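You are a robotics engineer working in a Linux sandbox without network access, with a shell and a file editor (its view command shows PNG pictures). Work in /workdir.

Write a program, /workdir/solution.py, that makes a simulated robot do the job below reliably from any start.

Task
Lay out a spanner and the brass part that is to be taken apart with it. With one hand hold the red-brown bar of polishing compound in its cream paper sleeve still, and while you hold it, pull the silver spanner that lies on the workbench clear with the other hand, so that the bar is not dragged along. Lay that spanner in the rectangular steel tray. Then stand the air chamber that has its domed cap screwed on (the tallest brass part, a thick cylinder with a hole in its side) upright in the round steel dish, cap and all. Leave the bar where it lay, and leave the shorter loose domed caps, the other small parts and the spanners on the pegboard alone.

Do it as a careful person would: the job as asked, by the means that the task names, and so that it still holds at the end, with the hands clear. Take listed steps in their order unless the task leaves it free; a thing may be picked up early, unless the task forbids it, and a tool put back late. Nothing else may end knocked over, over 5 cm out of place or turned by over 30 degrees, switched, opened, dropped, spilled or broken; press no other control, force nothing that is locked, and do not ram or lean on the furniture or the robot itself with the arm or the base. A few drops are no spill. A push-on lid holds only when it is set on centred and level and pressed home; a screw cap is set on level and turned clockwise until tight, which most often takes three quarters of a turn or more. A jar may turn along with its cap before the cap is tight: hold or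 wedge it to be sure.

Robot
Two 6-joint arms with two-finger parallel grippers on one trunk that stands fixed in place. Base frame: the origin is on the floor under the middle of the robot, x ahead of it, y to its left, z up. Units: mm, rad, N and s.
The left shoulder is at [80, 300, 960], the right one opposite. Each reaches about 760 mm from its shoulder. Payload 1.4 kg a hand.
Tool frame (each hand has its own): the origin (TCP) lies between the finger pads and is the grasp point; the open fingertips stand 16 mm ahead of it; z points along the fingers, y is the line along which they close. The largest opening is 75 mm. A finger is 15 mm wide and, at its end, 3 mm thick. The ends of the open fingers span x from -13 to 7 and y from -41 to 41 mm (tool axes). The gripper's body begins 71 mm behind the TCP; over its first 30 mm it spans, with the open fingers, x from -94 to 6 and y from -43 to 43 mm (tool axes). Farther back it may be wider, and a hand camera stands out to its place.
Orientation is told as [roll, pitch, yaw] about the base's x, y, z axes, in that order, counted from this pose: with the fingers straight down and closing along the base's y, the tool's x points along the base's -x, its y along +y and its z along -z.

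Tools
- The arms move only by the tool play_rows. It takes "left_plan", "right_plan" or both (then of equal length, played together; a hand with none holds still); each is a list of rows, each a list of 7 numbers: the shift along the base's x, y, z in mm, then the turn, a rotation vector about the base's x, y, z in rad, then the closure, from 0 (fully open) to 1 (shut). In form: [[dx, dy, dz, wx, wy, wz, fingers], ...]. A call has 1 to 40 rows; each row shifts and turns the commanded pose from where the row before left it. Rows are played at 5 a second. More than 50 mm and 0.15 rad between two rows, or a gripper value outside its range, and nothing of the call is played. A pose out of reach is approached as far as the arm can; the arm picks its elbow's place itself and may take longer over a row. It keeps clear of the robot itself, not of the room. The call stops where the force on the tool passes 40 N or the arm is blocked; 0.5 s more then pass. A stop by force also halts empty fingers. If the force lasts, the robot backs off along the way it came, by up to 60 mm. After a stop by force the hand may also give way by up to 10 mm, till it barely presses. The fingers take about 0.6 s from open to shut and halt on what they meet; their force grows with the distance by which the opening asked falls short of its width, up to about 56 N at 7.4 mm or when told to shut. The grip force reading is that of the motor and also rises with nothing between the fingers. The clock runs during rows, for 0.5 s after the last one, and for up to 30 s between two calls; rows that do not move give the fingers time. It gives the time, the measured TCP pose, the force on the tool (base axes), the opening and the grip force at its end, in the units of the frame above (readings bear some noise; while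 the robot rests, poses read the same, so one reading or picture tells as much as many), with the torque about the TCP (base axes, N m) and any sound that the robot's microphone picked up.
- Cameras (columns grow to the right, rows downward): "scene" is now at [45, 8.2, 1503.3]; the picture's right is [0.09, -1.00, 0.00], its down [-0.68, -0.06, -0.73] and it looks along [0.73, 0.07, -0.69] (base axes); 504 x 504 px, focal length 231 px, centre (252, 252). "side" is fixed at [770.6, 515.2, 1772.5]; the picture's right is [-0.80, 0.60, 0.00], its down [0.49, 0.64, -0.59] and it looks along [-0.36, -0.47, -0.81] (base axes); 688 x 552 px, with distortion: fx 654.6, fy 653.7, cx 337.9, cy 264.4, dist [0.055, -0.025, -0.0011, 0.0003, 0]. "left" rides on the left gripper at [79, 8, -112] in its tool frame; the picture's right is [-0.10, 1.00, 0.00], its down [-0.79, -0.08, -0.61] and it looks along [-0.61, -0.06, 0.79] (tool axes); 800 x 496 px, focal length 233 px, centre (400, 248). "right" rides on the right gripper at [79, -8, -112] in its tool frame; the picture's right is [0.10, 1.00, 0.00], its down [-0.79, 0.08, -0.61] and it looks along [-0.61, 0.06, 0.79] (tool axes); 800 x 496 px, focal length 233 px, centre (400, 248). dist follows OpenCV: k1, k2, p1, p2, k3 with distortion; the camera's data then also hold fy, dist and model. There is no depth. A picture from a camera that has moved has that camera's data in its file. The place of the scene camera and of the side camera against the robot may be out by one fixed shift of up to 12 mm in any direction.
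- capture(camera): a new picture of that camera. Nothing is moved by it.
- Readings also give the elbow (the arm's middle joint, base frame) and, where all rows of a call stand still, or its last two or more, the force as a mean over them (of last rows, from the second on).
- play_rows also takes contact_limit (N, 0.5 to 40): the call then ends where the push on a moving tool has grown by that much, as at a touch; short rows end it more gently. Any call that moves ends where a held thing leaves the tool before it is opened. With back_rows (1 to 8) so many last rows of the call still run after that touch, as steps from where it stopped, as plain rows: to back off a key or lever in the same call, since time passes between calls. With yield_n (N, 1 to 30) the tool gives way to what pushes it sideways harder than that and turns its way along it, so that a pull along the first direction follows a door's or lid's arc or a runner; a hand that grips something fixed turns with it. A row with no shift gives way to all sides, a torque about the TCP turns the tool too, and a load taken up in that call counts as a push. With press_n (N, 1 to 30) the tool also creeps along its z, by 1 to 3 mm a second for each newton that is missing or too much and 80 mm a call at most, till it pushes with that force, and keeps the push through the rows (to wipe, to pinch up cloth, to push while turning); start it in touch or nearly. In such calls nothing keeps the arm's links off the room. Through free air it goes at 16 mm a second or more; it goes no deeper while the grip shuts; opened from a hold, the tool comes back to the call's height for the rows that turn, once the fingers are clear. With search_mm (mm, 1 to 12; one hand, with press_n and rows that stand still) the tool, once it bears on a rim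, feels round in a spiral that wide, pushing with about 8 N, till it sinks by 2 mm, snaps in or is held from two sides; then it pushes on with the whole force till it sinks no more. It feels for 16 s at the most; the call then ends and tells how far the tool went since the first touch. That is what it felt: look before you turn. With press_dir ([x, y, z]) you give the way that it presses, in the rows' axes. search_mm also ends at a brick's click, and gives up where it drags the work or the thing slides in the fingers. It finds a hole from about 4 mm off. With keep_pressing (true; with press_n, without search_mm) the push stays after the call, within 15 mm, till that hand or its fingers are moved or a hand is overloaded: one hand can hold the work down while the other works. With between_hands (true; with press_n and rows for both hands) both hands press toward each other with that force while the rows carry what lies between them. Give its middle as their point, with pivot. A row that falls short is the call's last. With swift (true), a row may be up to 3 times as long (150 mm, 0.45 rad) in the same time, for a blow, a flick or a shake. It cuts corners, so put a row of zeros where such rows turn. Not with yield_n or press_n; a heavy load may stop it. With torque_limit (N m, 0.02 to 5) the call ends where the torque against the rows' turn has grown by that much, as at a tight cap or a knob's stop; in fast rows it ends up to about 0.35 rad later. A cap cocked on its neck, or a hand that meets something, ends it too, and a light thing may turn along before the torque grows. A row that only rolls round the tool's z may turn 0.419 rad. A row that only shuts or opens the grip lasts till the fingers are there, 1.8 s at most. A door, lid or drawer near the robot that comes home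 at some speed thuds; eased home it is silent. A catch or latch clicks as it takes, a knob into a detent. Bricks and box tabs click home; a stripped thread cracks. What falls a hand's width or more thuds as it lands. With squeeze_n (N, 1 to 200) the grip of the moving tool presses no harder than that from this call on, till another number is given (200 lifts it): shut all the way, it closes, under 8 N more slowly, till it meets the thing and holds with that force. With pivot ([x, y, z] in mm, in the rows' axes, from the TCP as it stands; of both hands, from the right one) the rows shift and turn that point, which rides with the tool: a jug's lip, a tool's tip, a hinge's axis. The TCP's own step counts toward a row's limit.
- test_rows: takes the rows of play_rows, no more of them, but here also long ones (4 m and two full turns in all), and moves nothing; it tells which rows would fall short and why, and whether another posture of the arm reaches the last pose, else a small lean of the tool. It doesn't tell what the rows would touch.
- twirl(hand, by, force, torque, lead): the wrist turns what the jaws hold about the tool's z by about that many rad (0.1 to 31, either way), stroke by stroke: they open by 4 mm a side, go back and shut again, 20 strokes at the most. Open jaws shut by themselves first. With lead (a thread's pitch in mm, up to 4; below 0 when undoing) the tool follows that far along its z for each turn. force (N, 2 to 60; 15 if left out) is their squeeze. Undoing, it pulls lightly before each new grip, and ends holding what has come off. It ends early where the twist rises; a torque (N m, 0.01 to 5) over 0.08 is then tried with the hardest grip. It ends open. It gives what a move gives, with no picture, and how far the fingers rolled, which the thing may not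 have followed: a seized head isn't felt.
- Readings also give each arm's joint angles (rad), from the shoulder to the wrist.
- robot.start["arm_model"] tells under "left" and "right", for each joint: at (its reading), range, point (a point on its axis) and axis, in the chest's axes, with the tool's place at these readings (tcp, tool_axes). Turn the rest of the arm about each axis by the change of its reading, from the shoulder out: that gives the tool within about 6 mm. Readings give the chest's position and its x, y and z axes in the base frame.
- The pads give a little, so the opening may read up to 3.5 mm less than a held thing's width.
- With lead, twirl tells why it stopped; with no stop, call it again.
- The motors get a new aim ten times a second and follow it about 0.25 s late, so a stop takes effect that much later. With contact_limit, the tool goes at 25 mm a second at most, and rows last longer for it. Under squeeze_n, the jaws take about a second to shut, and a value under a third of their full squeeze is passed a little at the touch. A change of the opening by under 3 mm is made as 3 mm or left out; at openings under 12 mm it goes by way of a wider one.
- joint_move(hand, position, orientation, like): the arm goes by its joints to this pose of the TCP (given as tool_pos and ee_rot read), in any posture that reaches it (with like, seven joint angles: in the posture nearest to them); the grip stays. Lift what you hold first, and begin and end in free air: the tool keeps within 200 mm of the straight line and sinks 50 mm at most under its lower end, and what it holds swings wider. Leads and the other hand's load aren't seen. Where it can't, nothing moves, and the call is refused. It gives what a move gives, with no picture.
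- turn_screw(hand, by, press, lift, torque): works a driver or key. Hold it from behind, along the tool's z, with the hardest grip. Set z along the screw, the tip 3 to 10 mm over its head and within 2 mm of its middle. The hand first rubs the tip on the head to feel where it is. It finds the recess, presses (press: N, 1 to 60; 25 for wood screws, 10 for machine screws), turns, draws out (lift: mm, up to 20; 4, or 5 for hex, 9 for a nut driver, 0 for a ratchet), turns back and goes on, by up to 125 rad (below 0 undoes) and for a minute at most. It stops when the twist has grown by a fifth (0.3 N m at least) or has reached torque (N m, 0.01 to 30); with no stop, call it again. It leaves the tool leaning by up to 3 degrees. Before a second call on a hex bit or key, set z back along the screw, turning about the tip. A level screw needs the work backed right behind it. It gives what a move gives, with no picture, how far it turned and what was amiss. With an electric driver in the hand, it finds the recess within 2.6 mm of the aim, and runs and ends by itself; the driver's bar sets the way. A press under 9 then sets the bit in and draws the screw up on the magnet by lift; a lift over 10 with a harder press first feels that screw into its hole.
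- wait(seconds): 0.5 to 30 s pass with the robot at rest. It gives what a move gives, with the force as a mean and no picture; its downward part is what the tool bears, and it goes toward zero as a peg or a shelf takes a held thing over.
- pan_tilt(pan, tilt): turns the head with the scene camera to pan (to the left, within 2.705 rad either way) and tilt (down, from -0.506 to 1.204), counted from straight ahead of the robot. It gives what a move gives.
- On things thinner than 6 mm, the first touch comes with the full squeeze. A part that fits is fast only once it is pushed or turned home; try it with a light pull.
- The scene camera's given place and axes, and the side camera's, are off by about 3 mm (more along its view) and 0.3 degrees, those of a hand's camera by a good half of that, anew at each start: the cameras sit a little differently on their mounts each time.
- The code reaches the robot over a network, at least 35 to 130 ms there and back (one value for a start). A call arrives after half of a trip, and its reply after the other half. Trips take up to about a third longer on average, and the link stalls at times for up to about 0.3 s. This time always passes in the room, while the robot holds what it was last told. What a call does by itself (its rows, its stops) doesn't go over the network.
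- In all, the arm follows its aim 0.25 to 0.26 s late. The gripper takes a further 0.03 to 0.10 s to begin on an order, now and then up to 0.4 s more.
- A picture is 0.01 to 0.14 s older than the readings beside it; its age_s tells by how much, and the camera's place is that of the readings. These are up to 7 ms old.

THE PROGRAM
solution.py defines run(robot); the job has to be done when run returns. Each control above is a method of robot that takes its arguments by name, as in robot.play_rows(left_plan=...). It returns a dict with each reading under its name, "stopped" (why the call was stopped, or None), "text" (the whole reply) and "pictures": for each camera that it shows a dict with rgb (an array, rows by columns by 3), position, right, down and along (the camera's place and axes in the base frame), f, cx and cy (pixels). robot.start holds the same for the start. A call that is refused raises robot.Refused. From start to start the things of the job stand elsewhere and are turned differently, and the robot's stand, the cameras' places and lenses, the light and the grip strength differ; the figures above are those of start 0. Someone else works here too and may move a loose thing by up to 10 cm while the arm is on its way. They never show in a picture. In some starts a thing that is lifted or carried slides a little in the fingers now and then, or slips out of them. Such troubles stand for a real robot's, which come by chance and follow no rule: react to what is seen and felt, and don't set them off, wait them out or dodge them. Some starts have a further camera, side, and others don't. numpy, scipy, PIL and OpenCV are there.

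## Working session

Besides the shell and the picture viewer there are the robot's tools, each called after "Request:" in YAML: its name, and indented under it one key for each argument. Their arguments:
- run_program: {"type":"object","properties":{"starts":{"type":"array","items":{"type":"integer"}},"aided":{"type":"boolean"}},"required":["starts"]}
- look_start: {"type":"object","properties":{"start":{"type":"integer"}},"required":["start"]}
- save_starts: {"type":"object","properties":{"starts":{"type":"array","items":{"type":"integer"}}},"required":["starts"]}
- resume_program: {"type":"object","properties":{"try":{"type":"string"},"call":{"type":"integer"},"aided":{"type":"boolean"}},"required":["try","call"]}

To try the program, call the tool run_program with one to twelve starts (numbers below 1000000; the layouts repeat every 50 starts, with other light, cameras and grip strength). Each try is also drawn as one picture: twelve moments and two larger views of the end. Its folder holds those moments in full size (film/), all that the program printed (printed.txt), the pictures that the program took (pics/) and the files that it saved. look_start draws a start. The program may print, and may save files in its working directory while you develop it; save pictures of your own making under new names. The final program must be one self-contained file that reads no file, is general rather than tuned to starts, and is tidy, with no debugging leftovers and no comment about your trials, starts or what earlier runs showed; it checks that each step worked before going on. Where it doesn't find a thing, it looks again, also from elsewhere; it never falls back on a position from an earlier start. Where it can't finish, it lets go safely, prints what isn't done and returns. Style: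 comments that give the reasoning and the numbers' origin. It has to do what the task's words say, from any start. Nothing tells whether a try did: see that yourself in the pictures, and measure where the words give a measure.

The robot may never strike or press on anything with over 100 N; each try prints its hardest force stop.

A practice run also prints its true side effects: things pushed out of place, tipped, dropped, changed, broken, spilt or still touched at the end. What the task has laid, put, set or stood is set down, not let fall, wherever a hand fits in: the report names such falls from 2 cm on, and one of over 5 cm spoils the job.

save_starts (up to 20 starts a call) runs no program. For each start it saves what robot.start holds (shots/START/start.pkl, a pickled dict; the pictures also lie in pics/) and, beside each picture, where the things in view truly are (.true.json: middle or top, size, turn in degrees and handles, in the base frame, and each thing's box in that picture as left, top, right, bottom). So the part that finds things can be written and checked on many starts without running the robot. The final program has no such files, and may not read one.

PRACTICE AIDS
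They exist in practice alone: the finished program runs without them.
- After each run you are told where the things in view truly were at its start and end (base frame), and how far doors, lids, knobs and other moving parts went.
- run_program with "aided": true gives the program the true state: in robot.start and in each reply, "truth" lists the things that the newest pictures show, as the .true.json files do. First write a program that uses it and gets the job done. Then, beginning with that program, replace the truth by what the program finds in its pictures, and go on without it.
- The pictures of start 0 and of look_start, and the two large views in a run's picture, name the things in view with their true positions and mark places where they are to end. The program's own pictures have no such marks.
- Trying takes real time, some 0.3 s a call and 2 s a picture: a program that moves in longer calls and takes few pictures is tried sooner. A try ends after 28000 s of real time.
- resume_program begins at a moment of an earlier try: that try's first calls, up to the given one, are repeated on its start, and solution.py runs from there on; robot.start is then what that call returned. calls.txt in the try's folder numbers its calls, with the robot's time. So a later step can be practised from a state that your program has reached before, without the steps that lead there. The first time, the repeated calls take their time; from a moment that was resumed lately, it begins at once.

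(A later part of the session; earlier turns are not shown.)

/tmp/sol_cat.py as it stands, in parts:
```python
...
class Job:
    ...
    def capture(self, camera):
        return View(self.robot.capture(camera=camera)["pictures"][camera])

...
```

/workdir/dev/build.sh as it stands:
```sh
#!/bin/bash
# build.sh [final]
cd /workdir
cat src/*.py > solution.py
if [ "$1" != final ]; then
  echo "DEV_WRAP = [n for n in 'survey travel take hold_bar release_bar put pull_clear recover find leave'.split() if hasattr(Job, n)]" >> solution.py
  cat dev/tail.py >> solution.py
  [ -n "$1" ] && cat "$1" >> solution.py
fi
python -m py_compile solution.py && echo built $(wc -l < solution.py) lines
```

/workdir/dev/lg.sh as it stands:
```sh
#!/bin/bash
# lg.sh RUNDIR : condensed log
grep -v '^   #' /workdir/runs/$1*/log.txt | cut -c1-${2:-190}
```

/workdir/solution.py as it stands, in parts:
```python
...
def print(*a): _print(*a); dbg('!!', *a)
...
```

Request:
resume_program:
  try: "029_start203"
  call: 57
  aided: true

```text
start 203: the program ran to its end; ended at 406 s after 153 calls; force stops 0; side effects: none; picture: runs/030_start203/film.png
truly, at the start (base frame, mm): bar of polishing compound middle [497.0, 98.0, 893.0], turned -137.0 degrees; 13 mm spanner middle [465.0, -43.0, 884.0], turned -163.0 degrees; parts tray top [425.0, -311.0, 884.0], turned -105.0 degrees; air chamber middle [550.0, 190.0, 901.0], turned -90.0 degrees; dish top [549.0, 389.0, 894.0], turned -72.0 degrees; steel parts tray middle [425.0, -311.0, 891.0], turned -105.0 degrees; steel parts dish middle [549.0, 389.0, 901.0], turned -72.0 degrees; domed cap middle [550.0, 190.0, 942.0], turned -90.0 degrees; threaded pipe nipple middle [638.0, 248.0, 886.0], turned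 -77.0 degrees; threaded pipe nipple middle [643.0, 236.0, 886.0], turned -77.0 degrees; threaded pipe nipple middle [649.0, 224.0, 886.0], turned -77.0 degrees; threaded pipe nipple middle [652.0, 210.0, 886.0], turned -81.0 degrees; threaded pipe nipple middle [653.0, 197.0, 886.0], turned -81.0 degrees; tin of wax middle [630.0, -470.0, 891.0], turned -90.0 degrees; lid of the wax tin middle [630.0, -470.0, 900.0], turned -90.0 degrees; vent button middle [670.0, -335.0, 912.0], slid to -0.0 (shut 0.0, open 4.0)
truly, at the end (base frame, mm): bar of polishing compound middle [499.0, 99.0, 893.0], turned -138.0 degrees; 13 mm spanner middle [425.0, -312.0, 888.0], turned 104.0 degrees; parts tray top [426.0, -311.0, 884.0], turned -105.0 degrees; air chamber middle [557.0, 386.0, 915.0], turned -150.0 degrees; dish top [549.0, 389.0, 894.0], turned -72.0 degrees; steel parts tray middle [426.0, -311.0, 891.0], turned -105.0 degrees; domed cap middle [557.0, 386.0, 956.0], turned -150.0 degrees; steel parts dish middle [549.0, 389.0, 901.0], turned -72.0 degrees; clamp ram middle [690.0, -280.0, 1050.0], slid to 0.0 (shut 0.0, open 32.0); hand pump middle [680.0, -380.0, 1003.0], slid to -0.0 (shut 0.0, open 40.0); clamp lever middle [710.0, -258.0, 1090.0], turned to 0.0 degrees (shut 0.0, open 90.0); sealing pad middle [690.0, -280.0, 983.0], slid to -0.0 (shut 0.0, open 13.0); threaded pipe nipple middle [638.0, 248.0, 886.0], turned -77.0 degrees; vent button middle [670.0, -335.0, 912.0], slid to -0.0 (shut 0.0, open 4.0); threaded pipe nipple middle [643.0, 236.0, 886.0], turned -77.0 degrees; threaded pipe nipple middle [649.0, 224.0, 886.0], turned -77.0 degrees
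truly, parts that move: vent button slides from 0 (shut) to 4 (open) mm: -0 at the start, -0 to -0 on the way, -0 at the end; sealing pad slides from 0 (shut) to 13 (open) mm: -0 at the start, -0 to -0 on the way, -0 at the end; hand pump slides from 0 (shut) to 40 (open) mm: -0 at the start, -0 to -0 on the way, -0 at the end; clamp ram slides from 0 (shut) to 32 (open) mm: 0 at the start, 0 to 0 on the way, 0 at the end; clamp lever turns from 0 (shut) to 90 (open) degrees: 0 at the start, 0 to 0 on the way, 0 at the end; brass wire wheel turns from 0 (shut) to 360 (open) degrees: 0 at the start, 0 to 0 on the way, 0 at the end
Trying again: the spanner first had to be raked within reach.
Trying again: the spanner first had to be raked within reach.
Done: the spanner lies in the tray and the chamber stands in the dish.
```

```bash
cd /workdir && dev/lg.sh 030_start203 150 | grep -E "RAKE|predicted|found spanner|grip |descended.*until -|done"; dev/build.sh final; awk 'length>100' solution.py; python -m pyflakes solution.py 2>&1 | head; python - <<'E'
import ast,re,collections
s=open('/workdir/solution.py').read(); t=ast.parse(s)
words=collections.Counter(re.findall(r'\w+',s))
for n in ast.walk(t):
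    names=[]
    if isinstance(n,(ast.FunctionDef,ast.ClassDef)): names=[n.name]
    if isinstance(n,ast.Name) and isinstance(n.ctx,ast.Store): names=[n.id]
    if isinstance(n,ast.Attribute) and isinstance(n.ctx,ast.Store): names=[n.attr]
    if isinstance(n,ast.alias): names=[n.asname or n.name]
    for k in names:
        if words[k]<2: print('unused',k)
for f in ast.walk(t):
    if isinstance(f,ast.FunctionDef):
        st={n.id for n in ast.walk(f) if isinstance(n,ast.Name) and isinstance(n.ctx,ast.Store)}|{a.arg for a in f.args.args}
        ld={n.id for n in ast.walk(f) if isinstance(n,ast.Name) and isinstance(n.ctx,ast.Load)}
        if st-ld-{'_','self'}: print(f.name,st-ld-{'_','self'})
E
```

```text
  found spanner [ 452.5 -206.9  880. ] y162 t0 edge 0.56 score 0.56 true [ 452. -214.  884.] y162 t1
  grip u0 z21 yaw180 tilt-6 pitch30
  descended to +0.2 (until -12), off line 1.0
  grip RAKE right u-78 v30 yaw165 tilt10 pitch12
  descended to -0.7 (until -12), off line 0.7
  predicted spanner [ 455.5 -179.   880. ] y-178 t0
  found spanner [ 450.4 -202.8  880. ] y166 t0 edge 0.60 score 0.60 true [ 449. -210.  884.] y166 t1
  grip RAKE right u-79 v30 yaw180 tilt10 pitch12
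  descended to -0.1 (until -12), off line 0.5
  predicted spanner [ 450.8 -175.1  880. ] y-173 t0
  found spanner [ 452.5 -184.4  880. ] y-177 t0 edge 0.59 score 0.58 true [ 451. -192.  884.] y-177 t1
  grip u-11 z17 yaw180 tilt0 pitch16
  descended to -2.5 (until -12), off line 0.5
  descended to -0.7 (until -15), off line 0.3
  grip u6 z27 yaw30 tilt0 pitch40
  descended to -0.4 (until -15), off line 6.2
done 542s 378MB gaps {'tray': (5, 82)}
built 1787 lines
python3.13: No module named pyflakes
facing {'eye'}
```

Request:
run_program:
  starts: [30,31,32,33,34]

```text
start 30: the program ran to its end; ended at 309 s after 147 calls; force stops 0; side effects: none; picture: runs/031_start30/film.png
truly, at the start (base frame, mm): bar of polishing compound middle [616.0, -43.0, 893.0], turned -124.0 degrees; 13 mm spanner middle [462.0, -46.0, 883.0], turned 2.0 degrees; parts tray top [506.0, -289.0, 884.0], turned -94.0 degrees; air chamber middle [600.0, 140.0, 901.0], turned -90.0 degrees; dish top [503.0, 321.0, 894.0], turned 3.0 degrees; steel parts dish middle [503.0, 321.0, 901.0], turned 3.0 degrees; steel parts tray middle [506.0, -289.0, 891.0], turned -94.0 degrees; domed cap middle [600.0, 140.0, 942.0], turned -90.0 degrees; threaded pipe nipple middle [688.0, 198.0, 886.0], turned -77.0 degrees; threaded pipe nipple middle [693.0, 186.0, 886.0], turned -77.0 degrees; threaded pipe nipple middle [699.0, 174.0, 886.0], turned -77.0 degrees; threaded pipe nipple middle [702.0, 160.0, 886.0], turned -81.0 degrees; threaded pipe nipple middle [703.0, 147.0, 886.0], turned -81.0 degrees; vent button middle [720.0, -385.0, 912.0], slid to -0.0 (shut 0.0, open 4.0); threaded pipe nipple middle [729.0, 214.0, 886.0], turned -73.0 degrees; tin of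 wax middle [680.0, -520.0, 891.0], turned -90.0 degrees
truly, at the end (base frame, mm): bar of polishing compound middle [618.0, -43.0, 893.0], turned -123.0 degrees; 13 mm spanner middle [507.0, -290.0, 888.0], turned -123.0 degrees; parts tray top [506.0, -289.0, 884.0], turned -94.0 degrees; air chamber middle [506.0, 323.0, 915.0], turned -31.0 degrees; dish top [503.0, 321.0, 894.0], turned 3.0 degrees; domed cap middle [506.0, 323.0, 956.0], turned -31.0 degrees; steel parts dish middle [503.0, 321.0, 901.0], turned 3.0 degrees; steel parts tray middle [506.0, -289.0, 891.0], turned -94.0 degrees; clamp ram middle [740.0, -330.0, 1050.0], slid to 0.0 (shut 0.0, open 32.0); clamp lever middle [760.0, -308.0, 1090.0], turned to 0.0 degrees (shut 0.0, open 90.0); sealing pad middle [740.0, -330.0, 983.0], slid to -0.0 (shut 0.0, open 13.0); threaded pipe nipple middle [688.0, 198.0, 886.0], turned -77.0 degrees; hand pump middle [730.0, -430.0, 1003.0], slid to -0.0 (shut 0.0, open 40.0); threaded pipe nipple middle [693.0, 186.0, 886.0], turned -77.0 degrees; threaded pipe nipple middle [699.0, 174.0, 886.0], turned -77.0 degrees; vent button middle [720.0, -385.0, 912.0], slid to -0.0 (shut 0.0, open 4.0)
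truly, parts that move: vent button slides from 0 (shut) to 4 (open) mm: -0 at the start, -0 to -0 on the way, -0 at the end; sealing pad slides from 0 (shut) to 13 (open) mm: -0 at the start, -0 to -0 on the way, -0 at the end; clamp ram slides from 0 (shut) to 32 (open) mm: 0 at the start, 0 to 0 on the way, 0 at the end; hand pump slides from 0 (shut) to 40 (open) mm: -0 at the start, -0 to -0 on the way, -0 at the end; clamp lever turns from 0 (shut) to 90 (open) degrees: 0 at the start, 0 to 0 on the way, 0 at the end; gauge needle turns from 0 (shut) to 275 (open) degrees: -0 at the start, -0 to -0 on the way, -0 at the end
Done: the spanner lies in the tray and the chamber stands in the dish.

start 31: the program ran to its end; ended at 201 s after 127 calls; force stops 0; side effects: none; picture: runs/031_start31/film.png
truly, at the start (base frame, mm): bar of polishing compound middle [480.0, 114.0, 893.0], turned -13.0 degrees; 13 mm spanner middle [578.0, -70.0, 884.0], turned 93.0 degrees; parts tray top [418.0, -157.0, 884.0], turned -80.0 degrees; air chamber middle [550.0, 190.0, 901.0], turned -90.0 degrees; dish top [428.0, 344.0, 894.0], turned 95.0 degrees; steel parts dish middle [428.0, 344.0, 901.0], turned 95.0 degrees; steel parts tray middle [418.0, -157.0, 891.0], turned -80.0 degrees; domed cap middle [550.0, 190.0, 942.0], turned -90.0 degrees; threaded pipe nipple middle [638.0, 248.0, 886.0], turned -77.0 degrees; threaded pipe nipple middle [643.0, 236.0, 886.0], turned -77.0 degrees; threaded pipe nipple middle [649.0, 224.0, 886.0], turned -77.0 degrees; threaded pipe nipple middle [652.0, 210.0, 886.0], turned -81.0 degrees; threaded pipe nipple middle [653.0, 197.0, 886.0], turned -81.0 degrees; threaded pipe nipple middle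 [659.0, 185.0, 886.0], turned -79.0 degrees; tin of wax middle [630.0, -470.0, 891.0], turned -90.0 degrees; threaded pipe nipple middle [660.0, 172.0, 886.0], turned -80.0 degrees
truly, at the end (base frame, mm): bar of polishing compound middle [480.0, 113.0, 893.0], turned -13.0 degrees; 13 mm spanner middle [417.0, -157.0, 888.0], turned -49.0 degrees; parts tray top [418.0, -157.0, 884.0], turned -79.0 degrees; air chamber middle [430.0, 344.0, 915.0], turned -170.0 degrees; dish top [428.0, 344.0, 894.0], turned 95.0 degrees; domed cap middle [430.0, 344.0, 956.0], turned -170.0 degrees; steel parts dish middle [428.0, 344.0, 901.0], turned 95.0 degrees; steel parts tray middle [418.0, -157.0, 891.0], turned -79.0 degrees; clamp ram middle [690.0, -280.0, 1050.0], slid to 0.0 (shut 0.0, open 32.0); clamp lever middle [710.0, -258.0, 1090.0], turned to 0.0 degrees (shut 0.0, open 90.0); hand pump middle [680.0, -380.0, 1003.0], slid to -0.0 (shut 0.0, open 40.0); sealing pad middle [690.0, -280.0, 983.0], slid to -0.0 (shut 0.0, open 13.0); threaded pipe nipple middle [638.0, 248.0, 886.0], turned -77.0 degrees; vent button middle [670.0, -335.0, 912.0], slid to -0.0 (shut 0.0, open 4.0); threaded pipe nipple middle [643.0, 236.0, 886.0], turned -77.0 degrees; threaded pipe nipple middle [649.0, 224.0, 886.0], turned -77.0 degrees
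truly, parts that move: vent button slides from 0 (shut) to 4 (open) mm: -0 at the start, -0 to -0 on the way, -0 at the end; sealing pad slides from 0 (shut) to 13 (open) mm: -0 at the start, -0 to -0 on the way, -0 at the end; hand pump slides from 0 (shut) to 40 (open) mm: -0 at the start, -0 to -0 on the way, -0 at the end; clamp ram slides from 0 (shut) to 32 (open) mm: 0 at the start, 0 to 0 on the way, 0 at the end; clamp lever turns from 0 (shut) to 90 (open) degrees: 0 at the start, 0 to 0 on the way, 0 at the end
Trying again: the spanner first had to be raked within reach.
Done: the spanner lies in the tray and the chamber stands in the dish.

start 32: the program ran to its end; ended at 178 s after 111 calls; force stops 0; side effects: none; picture: runs/031_start32/film.png
truly, at the start (base frame, mm): bar of polishing compound middle [490.0, 89.0, 893.0], turned -71.0 degrees; 13 mm spanner middle [629.0, -52.0, 884.0], turned -153.0 degrees; parts tray top [490.0, -252.0, 884.0], turned 58.0 degrees; air chamber middle [600.0, 240.0, 901.0], turned -90.0 degrees; dish top [549.0, 440.0, 894.0], turned -135.0 degrees; steel parts tray middle [490.0, -252.0, 891.0], turned 58.0 degrees; steel parts dish middle [549.0, 440.0, 901.0], turned -135.0 degrees; domed cap middle [600.0, 240.0, 942.0], turned -90.0 degrees; threaded pipe nipple middle [688.0, 298.0, 886.0], turned -77.0 degrees; threaded pipe nipple middle [693.0, 286.0, 886.0], turned -77.0 degrees; threaded pipe nipple middle [699.0, 274.0, 886.0], turned -77.0 degrees; tin of wax middle [680.0, -420.0, 891.0], turned -90.0 degrees; lid of the wax tin middle [680.0, -420.0, 900.0], turned -90.0 degrees; threaded pipe nipple middle [702.0, 260.0, 886.0], turned -81.0 degrees; threaded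 pipe nipple middle [703.0, 247.0, 886.0], turned -81.0 degrees; threaded pipe nipple middle [709.0, 235.0, 886.0], turned -79.0 degrees
truly, at the end (base frame, mm): bar of polishing compound middle [490.0, 89.0, 893.0], turned -71.0 degrees; 13 mm spanner middle [489.0, -255.0, 888.0], turned -153.0 degrees; parts tray top [489.0, -253.0, 884.0], turned 57.0 degrees; air chamber middle [557.0, 439.0, 915.0], turned -135.0 degrees; dish top [549.0, 440.0, 894.0], turned -135.0 degrees; steel parts tray middle [489.0, -253.0, 891.0], turned 57.0 degrees; domed cap middle [557.0, 439.0, 956.0], turned -135.0 degrees; steel parts dish middle [549.0, 440.0, 901.0], turned -135.0 degrees; hand pump middle [730.0, -330.0, 1003.0], slid to -0.0 (shut 0.0, open 40.0); clamp ram middle [740.0, -230.0, 1050.0], slid to 0.0 (shut 0.0, open 32.0); threaded pipe nipple middle [688.0, 298.0, 886.0], turned -77.0 degrees; threaded pipe nipple middle [693.0, 286.0, 886.0], turned -77.0 degrees; sealing pad middle [740.0, -230.0, 983.0], slid to -0.0 (shut 0.0, open 13.0); threaded pipe nipple middle [699.0, 274.0, 886.0], turned -77.0 degrees; clamp lever middle [760.0, -208.0, 1090.0], turned to 0.0 degrees (shut 0.0, open 90.0); threaded pipe nipple middle [702.0, 260.0, 886.0], turned -81.0 degrees
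truly, parts that move: vent button slides from 0 (shut) to 4 (open) mm: -0 at the start, -0 to -0 on the way, -0 at the end; hand pump slides from 0 (shut) to 40 (open) mm: -0 at the start, -0 to -0 on the way, -0 at the end; sealing pad slides from 0 (shut) to 13 (open) mm: -0 at the start, -0 to -0 on the way, -0 at the end; clamp ram slides from 0 (shut) to 32 (open) mm: 0 at the start, 0 to 0 on the way, 0 at the end; clamp lever turns from 0 (shut) to 90 (open) degrees: 0 at the start, 0 to 0 on the way, 0 at the end
Done: the spanner lies in the tray and the chamber stands in the dish.

start 33: the program ran to its end; ended at 217 s after 132 calls; force stops 0; side effects: none; picture: runs/031_start33/film.png
truly, at the start (base frame, mm): bar of polishing compound middle [466.0, 30.0, 893.0], turned 122.0 degrees; 13 mm spanner middle [645.0, -93.0, 884.0], turned 55.0 degrees; parts tray top [559.0, -313.0, 884.0], turned -66.0 degrees; air chamber middle [600.0, 190.0, 901.0], turned -90.0 degrees; dish top [522.0, 447.0, 894.0], turned -5.0 degrees; steel parts tray middle [559.0, -313.0, 891.0], turned -66.0 degrees; steel parts dish middle [522.0, 447.0, 901.0], turned -5.0 degrees; domed cap middle [600.0, 190.0, 942.0], turned -90.0 degrees; threaded pipe nipple middle [688.0, 248.0, 886.0], turned -77.0 degrees; threaded pipe nipple middle [693.0, 236.0, 886.0], turned -77.0 degrees; threaded pipe nipple middle [699.0, 224.0, 886.0], turned -77.0 degrees; threaded pipe nipple middle [702.0, 210.0, 886.0], turned -81.0 degrees; tin of wax middle [680.0, -470.0, 891.0], turned -90.0 degrees; lid of the wax tin middle [680.0, -470.0, 900.0], turned -90.0 degrees; threaded pipe nipple middle [703.0, 197.0, 886.0], turned -81.0 degrees; vent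 button middle [720.0, -335.0, 912.0], slid to -0.0 (shut 0.0, open 4.0)
truly, at the end (base frame, mm): bar of polishing compound middle [466.0, 30.0, 893.0], turned 122.0 degrees; 13 mm spanner middle [560.0, -314.0, 888.0], turned -36.0 degrees; parts tray top [560.0, -314.0, 884.0], turned -66.0 degrees; air chamber middle [526.0, 445.0, 915.0], turned -136.0 degrees; dish top [522.0, 447.0, 894.0], turned -5.0 degrees; domed cap middle [526.0, 445.0, 956.0], turned -136.0 degrees; steel parts tray middle [560.0, -314.0, 891.0], turned -66.0 degrees; steel parts dish middle [522.0, 447.0, 901.0], turned -5.0 degrees; clamp ram middle [740.0, -280.0, 1050.0], slid to 0.0 (shut 0.0, open 32.0); hand pump middle [730.0, -380.0, 1003.0], slid to -0.0 (shut 0.0, open 40.0); clamp lever middle [760.0, -258.0, 1090.0], turned to 0.0 degrees (shut 0.0, open 90.0); sealing pad middle [740.0, -280.0, 983.0], slid to -0.0 (shut 0.0, open 13.0); threaded pipe nipple middle [688.0, 248.0, 886.0], turned -77.0 degrees; threaded pipe nipple middle [693.0, 236.0, 886.0], turned -77.0 degrees; vent button middle [720.0, -335.0, 912.0], slid to -0.0 (shut 0.0, open 4.0); threaded pipe nipple middle [699.0, 224.0, 886.0], turned -77.0 degrees
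truly, parts that move: vent button slides from 0 (shut) to 4 (open) mm: -0 at the start, -0 to -0 on the way, -0 at the end; sealing pad slides from 0 (shut) to 13 (open) mm: -0 at the start, -0 to -0 on the way, -0 at the end; hand pump slides from 0 (shut) to 40 (open) mm: -0 at the start, -0 to -0 on the way, -0 at the end; clamp ram slides from 0 (shut) to 32 (open) mm: 0 at the start, 0 to 0 on the way, 0 at the end; clamp lever turns from 0 (shut) to 90 (open) degrees: 0 at the start, 0 to 0 on the way, 0 at the end; gauge needle turns from 0 (shut) to 275 (open) degrees: -0 at the start, -0 to -0 on the way, -0 at the end; cleaner timer turns from 0 (shut) to 270 (open) degrees: 0 at the start, 0 to 0 on the way, 0 at the end
Trying again: the spanner first had to be raked within reach.
Done: the spanner lies in the tray and the chamber stands in the dish.

start 34: the program ran to its end; ended at 284 s after 162 calls; force stops 0; side effects: none; picture: runs/031_start34/film.png
truly, at the start (base frame, mm): bar of polishing compound middle [608.0, 66.0, 893.0], turned -103.0 degrees; 13 mm spanner middle [476.0, 114.0, 884.0], turned -121.0 degrees; parts tray top [546.0, -253.0, 884.0], turned -150.0 degrees; air chamber middle [600.0, 240.0, 901.0], turned -90.0 degrees; dish top [527.0, 443.0, 894.0], turned 113.0 degrees; steel parts tray middle [546.0, -253.0, 891.0], turned -150.0 degrees; steel parts dish middle [527.0, 443.0, 901.0], turned 113.0 degrees; domed cap middle [600.0, 240.0, 942.0], turned -90.0 degrees; threaded pipe nipple middle [688.0, 298.0, 886.0], turned -77.0 degrees; threaded pipe nipple middle [693.0, 286.0, 886.0], turned -77.0 degrees; threaded pipe nipple middle [699.0, 274.0, 886.0], turned -77.0 degrees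; tin of wax middle [680.0, -420.0, 891.0], turned -90.0 degrees; lid of the wax tin middle [680.0, -420.0, 900.0], turned -90.0 degrees; threaded pipe nipple middle [702.0, 260.0, 886.0], turned -81.0 degrees; threaded pipe nipple middle [703.0, 247.0, 886.0], turned -81.0 degrees; threaded pipe nipple middle [709.0, 235.0, 886.0], turned -79.0 degrees
truly, at the end (base frame, mm): bar of polishing compound middle [616.0, 63.0, 893.0], turned -103.0 degrees; 13 mm spanner middle [548.0, -253.0, 888.0], turned -180.0 degrees; parts tray top [545.0, -254.0, 884.0], turned -151.0 degrees; air chamber middle [529.0, 448.0, 915.0], turned 16.0 degrees; dish top [527.0, 443.0, 894.0], turned 113.0 degrees; domed cap middle [529.0, 448.0, 956.0], turned 16.0 degrees; steel parts tray middle [545.0, -254.0, 891.0], turned -151.0 degrees; steel parts dish middle [527.0, 443.0, 901.0], turned 113.0 degrees; clamp ram middle [740.0, -230.0, 1050.0], slid to 0.0 (shut 0.0, open 32.0); hand pump middle [730.0, -330.0, 1003.0], slid to -0.0 (shut 0.0, open 40.0); threaded pipe nipple middle [688.0, 298.0, 886.0], turned -77.0 degrees; threaded pipe nipple middle [693.0, 286.0, 886.0], turned -77.0 degrees; clamp lever middle [760.0, -208.0, 1090.0], turned to 0.0 degrees (shut 0.0, open 90.0); sealing pad middle [740.0, -230.0, 983.0], slid to -0.0 (shut 0.0, open 13.0); threaded pipe nipple middle [699.0, 274.0, 886.0], turned -77.0 degrees; threaded pipe nipple middle [702.0, 260.0, 886.0], turned -81.0 degrees
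truly, parts that move: vent button slides from 0 (shut) to 4 (open) mm: -0 at the start, -0 to -0 on the way, -0 at the end; hand pump slides from 0 (shut) to 40 (open) mm: -0 at the start, -0 to -0 on the way, -0 at the end; sealing pad slides from 0 (shut) to 13 (open) mm: -0 at the start, -0 to -0 on the way, -0 at the end; clamp ram slides from 0 (shut) to 32 (open) mm: 0 at the start, 0 to 0 on the way, 0 at the end; clamp lever turns from 0 (shut) to 90 (open) degrees: 0 at the start, 0 to 0 on the way, 0 at the end
Trying again: the spanner has slipped out.
Trying again: the spanner has not come to rest.
Done: the spanner lies in the tray and the chamber stands in the dish.
```

View /workdir/runs/031_start30/film.png

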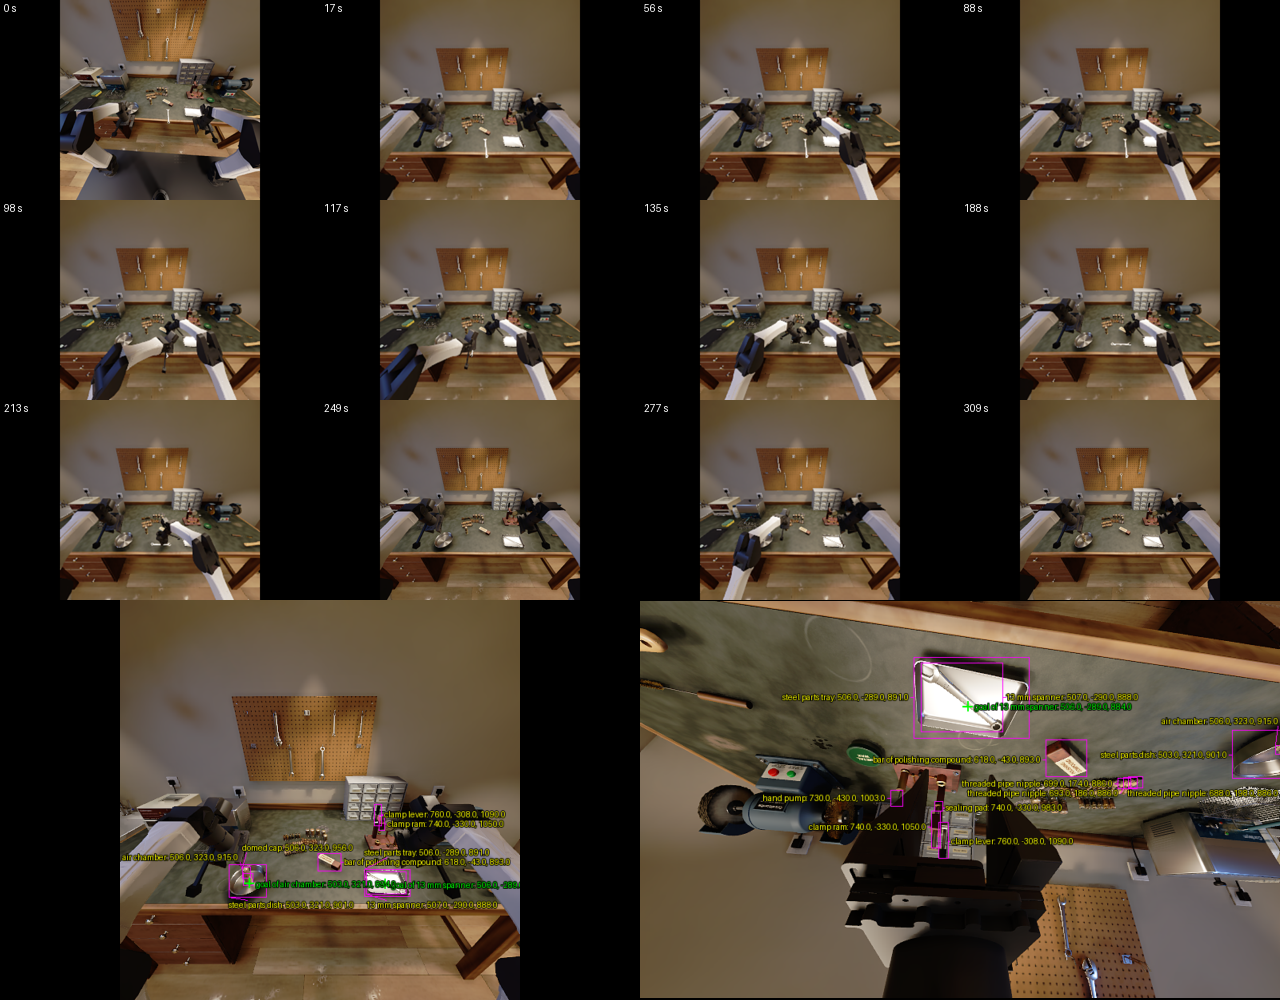

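View /workdir/runs/031_start34/film.png

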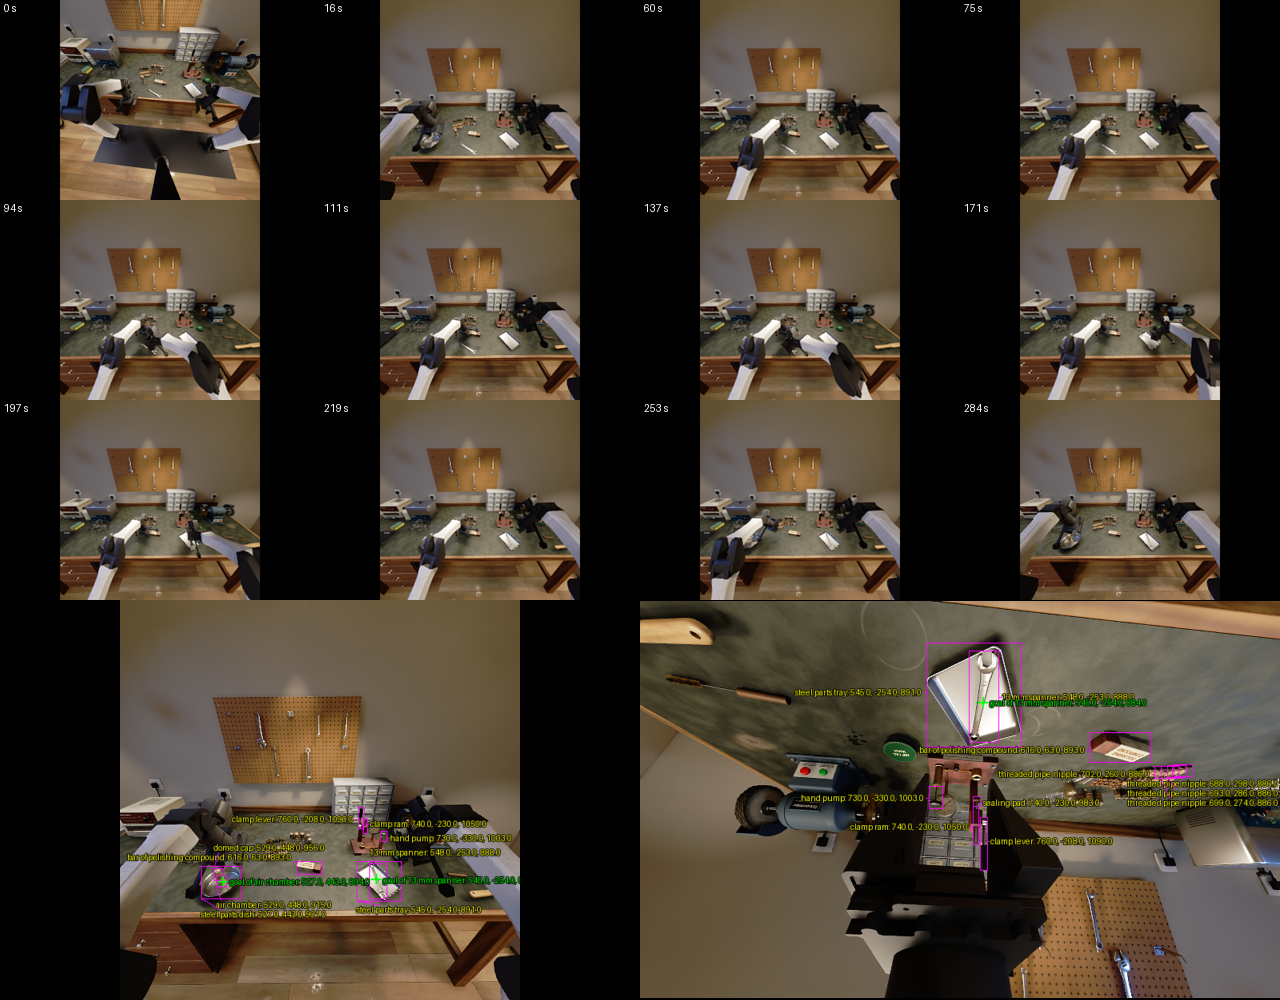

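Request:
run_program:
  starts: [35,36,37,38,39]

```text
start 35: the program ran to its end; ended at 170 s after 112 calls; force stops 0; side effects: none; picture: runs/032_start35/film.png
truly, at the start (base frame, mm): bar of polishing compound middle [402.0, 196.0, 893.0], turned -8.0 degrees; 13 mm spanner middle [445.0, 8.0, 884.0], turned -159.0 degrees; parts tray top [499.0, -255.0, 884.0], turned -173.0 degrees; air chamber middle [550.0, 240.0, 901.0], turned -90.0 degrees; dish top [488.0, 506.0, 894.0], turned -143.0 degrees; steel parts tray middle [499.0, -255.0, 891.0], turned -173.0 degrees; domed cap middle [550.0, 240.0, 942.0], turned -90.0 degrees; steel parts dish middle [488.0, 506.0, 901.0], turned -143.0 degrees; threaded pipe nipple middle [638.0, 298.0, 886.0], turned -77.0 degrees; threaded pipe nipple middle [643.0, 286.0, 886.0], turned -77.0 degrees; threaded pipe nipple middle [649.0, 274.0, 886.0], turned -77.0 degrees; lid of the wax tin middle [630.0, -420.0, 900.0], turned -90.0 degrees; threaded pipe nipple middle [652.0, 260.0, 886.0], turned -81.0 degrees; threaded pipe nipple middle [653.0, 247.0, 886.0], turned -81.0 degrees; threaded pipe nipple middle [659.0, 235.0, 886.0], turned -79.0 degrees; threaded pipe nipple middle [660.0, 222.0, 886.0], turned -80.0 degrees
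truly, at the end (base frame, mm): bar of polishing compound middle [402.0, 194.0, 893.0], turned -9.0 degrees; 13 mm spanner middle [499.0, -256.0, 888.0], turned 158.0 degrees; parts tray top [499.0, -256.0, 884.0], turned -172.0 degrees; air chamber middle [493.0, 507.0, 915.0], turned -66.0 degrees; dish top [488.0, 506.0, 894.0], turned -143.0 degrees; steel parts tray middle [499.0, -256.0, 891.0], turned -172.0 degrees; domed cap middle [493.0, 507.0, 956.0], turned -66.0 degrees; clamp ram middle [690.0, -230.0, 1050.0], slid to 0.0 (shut 0.0, open 32.0); hand pump middle [680.0, -330.0, 1003.0], slid to -0.0 (shut 0.0, open 40.0); clamp lever middle [710.0, -208.0, 1090.0], turned to 0.0 degrees (shut 0.0, open 90.0); sealing pad middle [690.0, -230.0, 983.0], slid to -0.0 (shut 0.0, open 13.0); threaded pipe nipple middle [638.0, 298.0, 886.0], turned -77.0 degrees; steel parts dish middle [488.0, 506.0, 901.0], turned -143.0 degrees; threaded pipe nipple middle [643.0, 286.0, 886.0], turned -77.0 degrees; threaded pipe nipple middle [649.0, 274.0, 886.0], turned -77.0 degrees; vent button middle [670.0, -285.0, 912.0], slid to -0.0 (shut 0.0, open 4.0)
truly, parts that move: vent button slides from 0 (shut) to 4 (open) mm: -0 at the start, -0 to -0 on the way, -0 at the end; hand pump slides from 0 (shut) to 40 (open) mm: -0 at the start, -0 to -0 on the way, -0 at the end; sealing pad slides from 0 (shut) to 13 (open) mm: -0 at the start, -0 to -0 on the way, -0 at the end; clamp ram slides from 0 (shut) to 32 (open) mm: 0 at the start, 0 to 0 on the way, 0 at the end; clamp lever turns from 0 (shut) to 90 (open) degrees: 0 at the start, 0 to 0 on the way, 0 at the end; gauge needle turns from 0 (shut) to 275 (open) degrees: -0 at the start, -0 to -0 on the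 way, -0 at the end; cleaner timer turns from 0 (shut) to 270 (open) degrees: 0 at the start, 0 to 0 on the way, 0 at the end
Done: the spanner lies in the tray and the chamber stands in the dish.

start 36: the program ran to its end; ended at 176 s after 119 calls; force stops 0; side effects: none; picture: runs/032_start36/film.png
truly, at the start (base frame, mm): bar of polishing compound middle [505.0, 106.0, 893.0], turned -175.0 degrees; 13 mm spanner middle [510.0, -73.0, 884.0], turned -33.0 degrees; parts tray top [550.0, -205.0, 884.0], turned 1.0 degrees; air chamber middle [550.0, 190.0, 901.0], turned -90.0 degrees; dish top [419.0, 247.0, 894.0], turned -7.0 degrees; steel parts dish middle [419.0, 247.0, 901.0], turned -7.0 degrees; steel parts tray middle [550.0, -205.0, 891.0], turned 1.0 degrees; domed cap middle [550.0, 190.0, 942.0], turned -90.0 degrees; threaded pipe nipple middle [638.0, 248.0, 886.0], turned -77.0 degrees; tin of wax middle [630.0, -470.0, 891.0], turned -90.0 degrees; lid of the wax tin middle [630.0, -470.0, 900.0], turned -90.0 degrees; vent button middle [670.0, -335.0, 912.0], slid to -0.0 (shut 0.0, open 4.0); threaded pipe nipple middle [643.0, 236.0, 886.0], turned -77.0 degrees; threaded pipe nipple middle [649.0, 224.0, 886.0], turned -77.0 degrees; threaded pipe nipple middle [652.0, 210.0, 886.0], turned -81.0 degrees; threaded pipe nipple middle [653.0, 197.0, 886.0], turned -81.0 degrees
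truly, at the end (base frame, mm): bar of polishing compound middle [505.0, 104.0, 893.0], turned -176.0 degrees; 13 mm spanner middle [550.0, -204.0, 888.0], turned 31.0 degrees; parts tray top [550.0, -204.0, 884.0], turned 2.0 degrees; air chamber middle [420.0, 246.0, 915.0], turned 15.0 degrees; dish top [419.0, 247.0, 894.0], turned -7.0 degrees; domed cap middle [420.0, 246.0, 956.0], turned 15.0 degrees; steel parts dish middle [419.0, 247.0, 901.0], turned -7.0 degrees; steel parts tray middle [550.0, -204.0, 891.0], turned 2.0 degrees; clamp ram middle [690.0, -280.0, 1050.0], slid to 0.0 (shut 0.0, open 32.0); clamp lever middle [710.0, -258.0, 1090.0], turned to 0.0 degrees (shut 0.0, open 90.0); hand pump middle [680.0, -380.0, 1003.0], slid to -0.0 (shut 0.0, open 40.0); sealing pad middle [690.0, -280.0, 983.0], slid to -0.0 (shut 0.0, open 13.0); threaded pipe nipple middle [638.0, 248.0, 886.0], turned -77.0 degrees; vent button middle [670.0, -335.0, 912.0], slid to -0.0 (shut 0.0, open 4.0); threaded pipe nipple middle [643.0, 236.0, 886.0], turned -77.0 degrees; threaded pipe nipple middle [649.0, 224.0, 886.0], turned -77.0 degrees
truly, parts that move: vent button slides from 0 (shut) to 4 (open) mm: -0 at the start, -0 to -0 on the way, -0 at the end; sealing pad slides from 0 (shut) to 13 (open) mm: -0 at the start, -0 to -0 on the way, -0 at the end; hand pump slides from 0 (shut) to 40 (open) mm: -0 at the start, -0 to -0 on the way, -0 at the end; parts scale tare button slides from 0 (shut) to 2 (open) mm: -0 at the start, -0 to -0 on the way, -0 at the end; clamp ram slides from 0 (shut) to 32 (open) mm: 0 at the start, 0 to 0 on the way, 0 at the end; clamp lever turns from 0 (shut) to 90 (open) degrees: 0 at the start, 0 to 0 on the way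, 0 at the end
Done: the spanner lies in the tray and the chamber stands in the dish.

start 37: the simulator could not run this start; take another

start 38: the program ran to its end; ended at 169 s after 107 calls; force stops 0; side effects: none; picture: runs/032_start38/film.png
truly, at the start (base frame, mm): bar of polishing compound middle [596.0, 63.0, 893.0], turned 25.0 degrees; 13 mm spanner middle [414.0, -35.0, 884.0], turned 41.0 degrees; parts tray top [488.0, -340.0, 884.0], turned 110.0 degrees; air chamber middle [550.0, 190.0, 901.0], turned -90.0 degrees; dish top [541.0, 381.0, 894.0], turned 18.0 degrees; steel parts tray middle [488.0, -340.0, 891.0], turned 110.0 degrees; steel parts dish middle [541.0, 381.0, 901.0], turned 18.0 degrees; domed cap middle [550.0, 190.0, 942.0], turned -90.0 degrees; threaded pipe nipple middle [638.0, 248.0, 886.0], turned -77.0 degrees; threaded pipe nipple middle [643.0, 236.0, 886.0], turned -77.0 degrees; threaded pipe nipple middle [649.0, 224.0, 886.0], turned -77.0 degrees; threaded pipe nipple middle [652.0, 210.0, 886.0], turned -81.0 degrees; threaded pipe nipple middle [653.0, 197.0, 886.0], turned -81.0 degrees; tin of wax middle [630.0, -470.0, 891.0], turned -90.0 degrees; lid of the wax tin middle [630.0, -470.0, 900.0], turned -90.0 degrees; vent button middle [670.0, -335.0, 912.0], slid to -0.0 (shut 0.0, open 4.0)
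truly, at the end (base frame, mm): bar of polishing compound middle [600.0, 57.0, 893.0], turned 24.0 degrees; 13 mm spanner middle [491.0, -342.0, 895.0], turned -36.0 degrees; parts tray top [488.0, -340.0, 884.0], turned 110.0 degrees; air chamber middle [543.0, 380.0, 915.0], turned 28.0 degrees; dish top [541.0, 381.0, 894.0], turned 18.0 degrees; domed cap middle [543.0, 380.0, 956.0], turned 28.0 degrees; steel parts tray middle [488.0, -340.0, 891.0], turned 110.0 degrees; steel parts dish middle [541.0, 381.0, 901.0], turned 18.0 degrees; clamp ram middle [690.0, -280.0, 1050.0], slid to 0.0 (shut 0.0, open 32.0); hand pump middle [680.0, -380.0, 1003.0], slid to -0.0 (shut 0.0, open 40.0); clamp lever middle [710.0, -258.0, 1090.0], turned to 0.0 degrees (shut 0.0, open 90.0); sealing pad middle [690.0, -280.0, 983.0], slid to -0.0 (shut 0.0, open 13.0); threaded pipe nipple middle [638.0, 248.0, 886.0], turned -77.0 degrees; vent button middle [670.0, -335.0, 912.0], slid to -0.0 (shut 0.0, open 4.0); threaded pipe nipple middle [643.0, 236.0, 886.0], turned -77.0 degrees; threaded pipe nipple middle [649.0, 224.0, 886.0], turned -77.0 degrees
truly, parts that move: vent button slides from 0 (shut) to 4 (open) mm: -0 at the start, -0 to -0 on the way, -0 at the end; sealing pad slides from 0 (shut) to 13 (open) mm: -0 at the start, -0 to -0 on the way, -0 at the end; hand pump slides from 0 (shut) to 40 (open) mm: -0 at the start, -0 to -0 on the way, -0 at the end; clamp ram slides from 0 (shut) to 32 (open) mm: 0 at the start, 0 to 0 on the way, 0 at the end; clamp lever turns from 0 (shut) to 90 (open) degrees: 0 at the start, 0 to 0 on the way, 0 at the end
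Done: the spanner lies in the tray and the chamber stands in the dish.

start 39: the program ran to its end; ended at 162 s after 107 calls; force stops 0; side effects: none; picture: runs/032_start39/film.png
truly, at the start (base frame, mm): bar of polishing compound middle [416.0, -27.0, 893.0], turned -76.0 degrees; 13 mm spanner middle [569.0, -35.0, 884.0], turned -108.0 degrees; parts tray top [460.0, -330.0, 884.0], turned 112.0 degrees; air chamber middle [550.0, 190.0, 901.0], turned -90.0 degrees; dish top [507.0, 347.0, 894.0], turned -170.0 degrees; steel parts tray middle [460.0, -330.0, 891.0], turned 112.0 degrees; steel parts dish middle [507.0, 347.0, 901.0], turned -170.0 degrees; domed cap middle [550.0, 190.0, 942.0], turned -90.0 degrees; threaded pipe nipple middle [638.0, 248.0, 886.0], turned -77.0 degrees; threaded pipe nipple middle [643.0, 236.0, 886.0], turned -77.0 degrees; threaded pipe nipple middle [649.0, 224.0, 886.0], turned -77.0 degrees; threaded pipe nipple middle [652.0, 210.0, 886.0], turned -81.0 degrees; threaded pipe nipple middle [653.0, 197.0, 886.0], turned -81.0 degrees; tin of wax middle [630.0, -470.0, 891.0], turned -90.0 degrees; lid of the wax tin middle [630.0, -470.0, 900.0], turned -90.0 degrees; vent button middle [670.0, -335.0, 912.0], slid to -0.0 (shut 0.0, open 4.0)
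truly, at the end (base frame, mm): bar of polishing compound middle [416.0, -27.0, 893.0], turned -76.0 degrees; 13 mm spanner middle [457.0, -332.0, 888.0], turned 139.0 degrees; parts tray top [459.0, -330.0, 884.0], turned 112.0 degrees; air chamber middle [513.0, 344.0, 915.0], turned -122.0 degrees; dish top [507.0, 347.0, 894.0], turned -170.0 degrees; domed cap middle [513.0, 344.0, 956.0], turned -122.0 degrees; steel parts tray middle [459.0, -330.0, 891.0], turned 112.0 degrees; steel parts dish middle [507.0, 347.0, 901.0], turned -170.0 degrees; clamp ram middle [690.0, -280.0, 1050.0], slid to 0.0 (shut 0.0, open 32.0); hand pump middle [680.0, -380.0, 1003.0], slid to -0.0 (shut 0.0, open 40.0); clamp lever middle [710.0, -258.0, 1090.0], turned to 0.0 degrees (shut 0.0, open 90.0); sealing pad middle [690.0, -280.0, 983.0], slid to -0.0 (shut 0.0, open 13.0); threaded pipe nipple middle [638.0, 248.0, 886.0], turned -77.0 degrees; threaded pipe nipple middle [643.0, 236.0, 886.0], turned -77.0 degrees; vent button middle [670.0, -335.0, 912.0], slid to -0.0 (shut 0.0, open 4.0); threaded pipe nipple middle [649.0, 224.0, 886.0], turned -77.0 degrees
truly, parts that move: vent button slides from 0 (shut) to 4 (open) mm: -0 at the start, -0 to -0 on the way, -0 at the end; sealing pad slides from 0 (shut) to 13 (open) mm: -0 at the start, -0 to -0 on the way, -0 at the end; hand pump slides from 0 (shut) to 40 (open) mm: -0 at the start, -0 to -0 on the way, -0 at the end; clamp ram slides from 0 (shut) to 32 (open) mm: 0 at the start, 0 to 0 on the way, 0 at the end; clamp lever turns from 0 (shut) to 90 (open) degrees: 0 at the start, 0 to 0 on the way, 0 at the end; bristles of the tube brush slides from 0 (shut) to 3 (open) mm: -0 at the start, -0 to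 -0 on the way, -0 at the end
Done: the spanner lies in the tray and the chamber stands in the dish.
```

```bash
cd /workdir && ls runs/032_start38/pics | grep png | tr '\n' ' '; ls runs/032_start38/film | tr '\n' ' '; python - <<'E'
import cv2,glob,numpy as np
fs=sorted(glob.glob('/workdir/runs/032_start38/pics/*right.png'))[-6:]
ims=[]
for f in fs:
    im=cv2.imread(f)[0:380,160:640]; im=cv2.resize(im,None,fx=1.15,fy=1.15); cv2.putText(im,f.split('/')[-1],(5,25),0,.7,(0,255,255),2); ims.append(im)
cv2.imwrite('/tmp/o.png',np.vstack([np.hstack(ims[:3]),np.hstack(ims[3:])]))
E
```

```text
000_left.png 000_right.png 000_scene.png 000_side.png 007_scene.png 011_left.png 012_right.png 016_left.png 022_left.png 034_right.png 038_right.png 055_right.png 058_right.png 064_right.png 072_right.png 078_right.png 086_scene.png 087_left.png 088_right.png 092_left.png 098_left.png 107_left.png 110_left.png 113_left.png 123_left.png 128_left.png 00_0s.png 01_9s.png 02_33s.png 03_46s.png 04_57s.png 05_72s.png 06_89s.png 07_102s.png 08_110s.png 09_126s.png 10_153s.png 11_169s.png 
```

View /tmp/o.png

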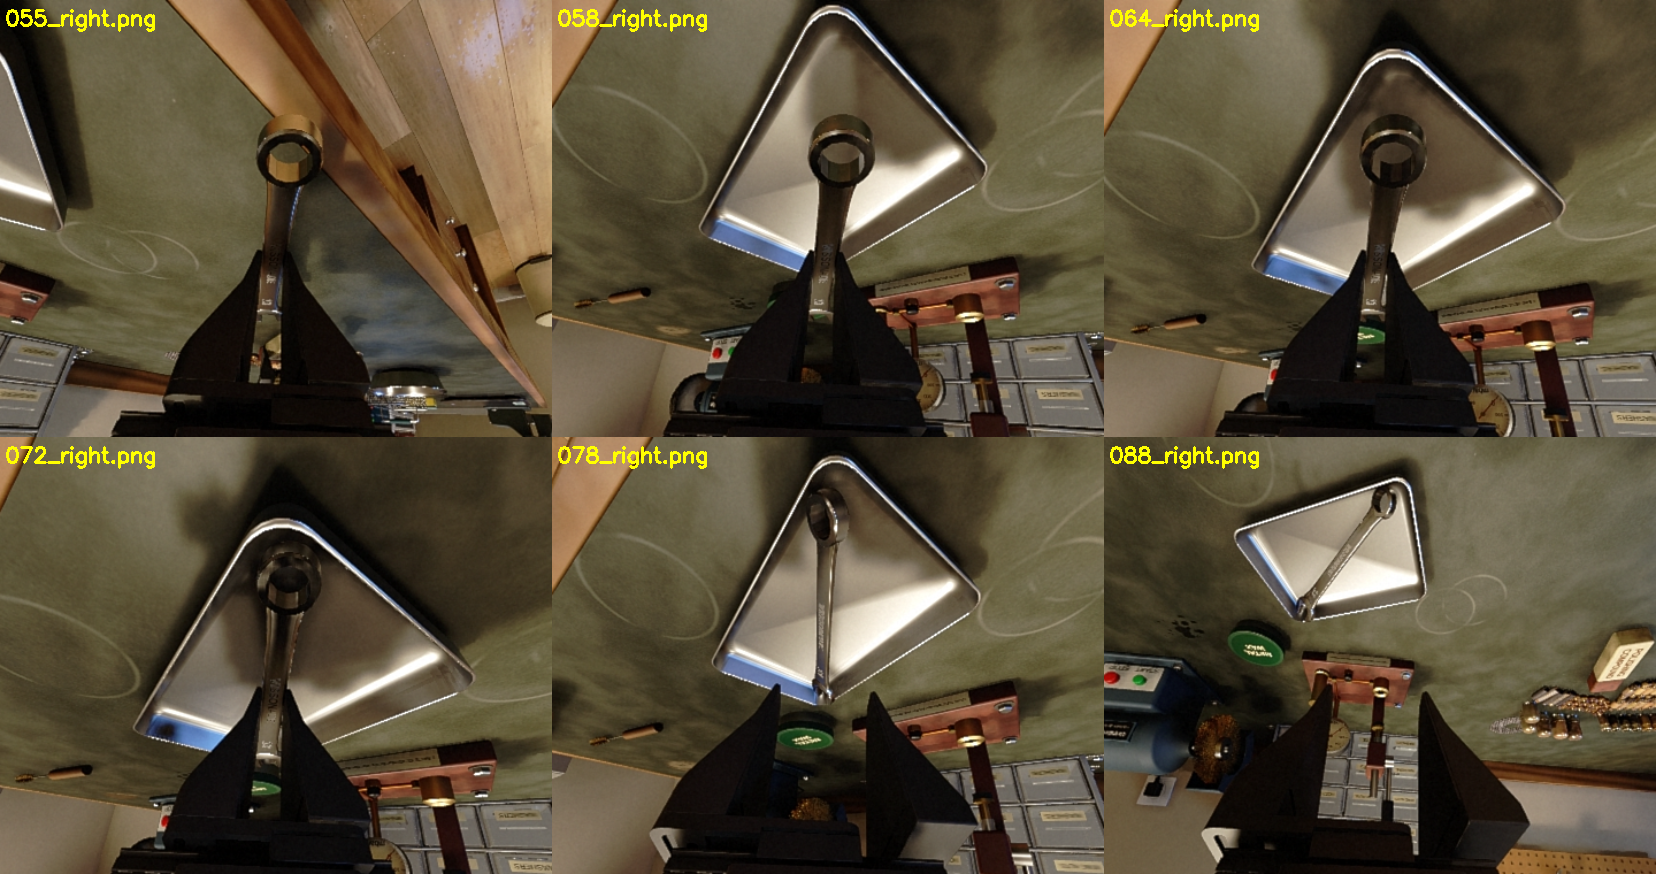

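```bash
cd /workdir && cp solution.py /tmp/final_v1.py && sed -n '50,68p' runs/032_start38/calls.txt | cut -c1-120 | tr '\n' ';'; ls runs/032_start38; cat > solution.py <<'E'
import numpy as np
def run(robot):
    def tell(tag,r=None):
        c=robot.capture(camera='right'); r=r or robot.start
        print(tag,r['right_tool_pos'],r['right_ee_rot'],r['right_force'],r['right_opening'],[(t['centre'],t['yaw'],t['tilt']) for t in c['truth'] if t['name'] in('13 mm spanner','steel parts tray')])
    tell('start')
    tell('up',robot.play_rows(right_plan=[[0,0,8,0,0,0,1]]))
    for o in (18,24,36,48):
        tell('open',robot.play_rows(right_plan=[[0,0,0,0,0,0,1-o/75]],squeeze_n=200))
E
```

```text
50 83.4 s play_rows;51 84.4 s play_rows;52 84.4 s capture;53 87.3 s play_rows;54 88.3 s play_rows;55 89.2 s play_rows;56 90.2 s play_rows;57 91.1 s play_rows;58 92.1 s play_rows;59 92.1 s capture;60 93.5 s play_rows;61 95.2 s play_rows;62 97.0 s play_rows;63 98.3 s play_rows;64 98.4 s capture;65 101.8 s play_rows;66 104.0 s play_rows;67 105.9 s play_rows;68 107.3 s play_rows;calls.txt
film
film.png
pics
printed.txt
solution.py
```

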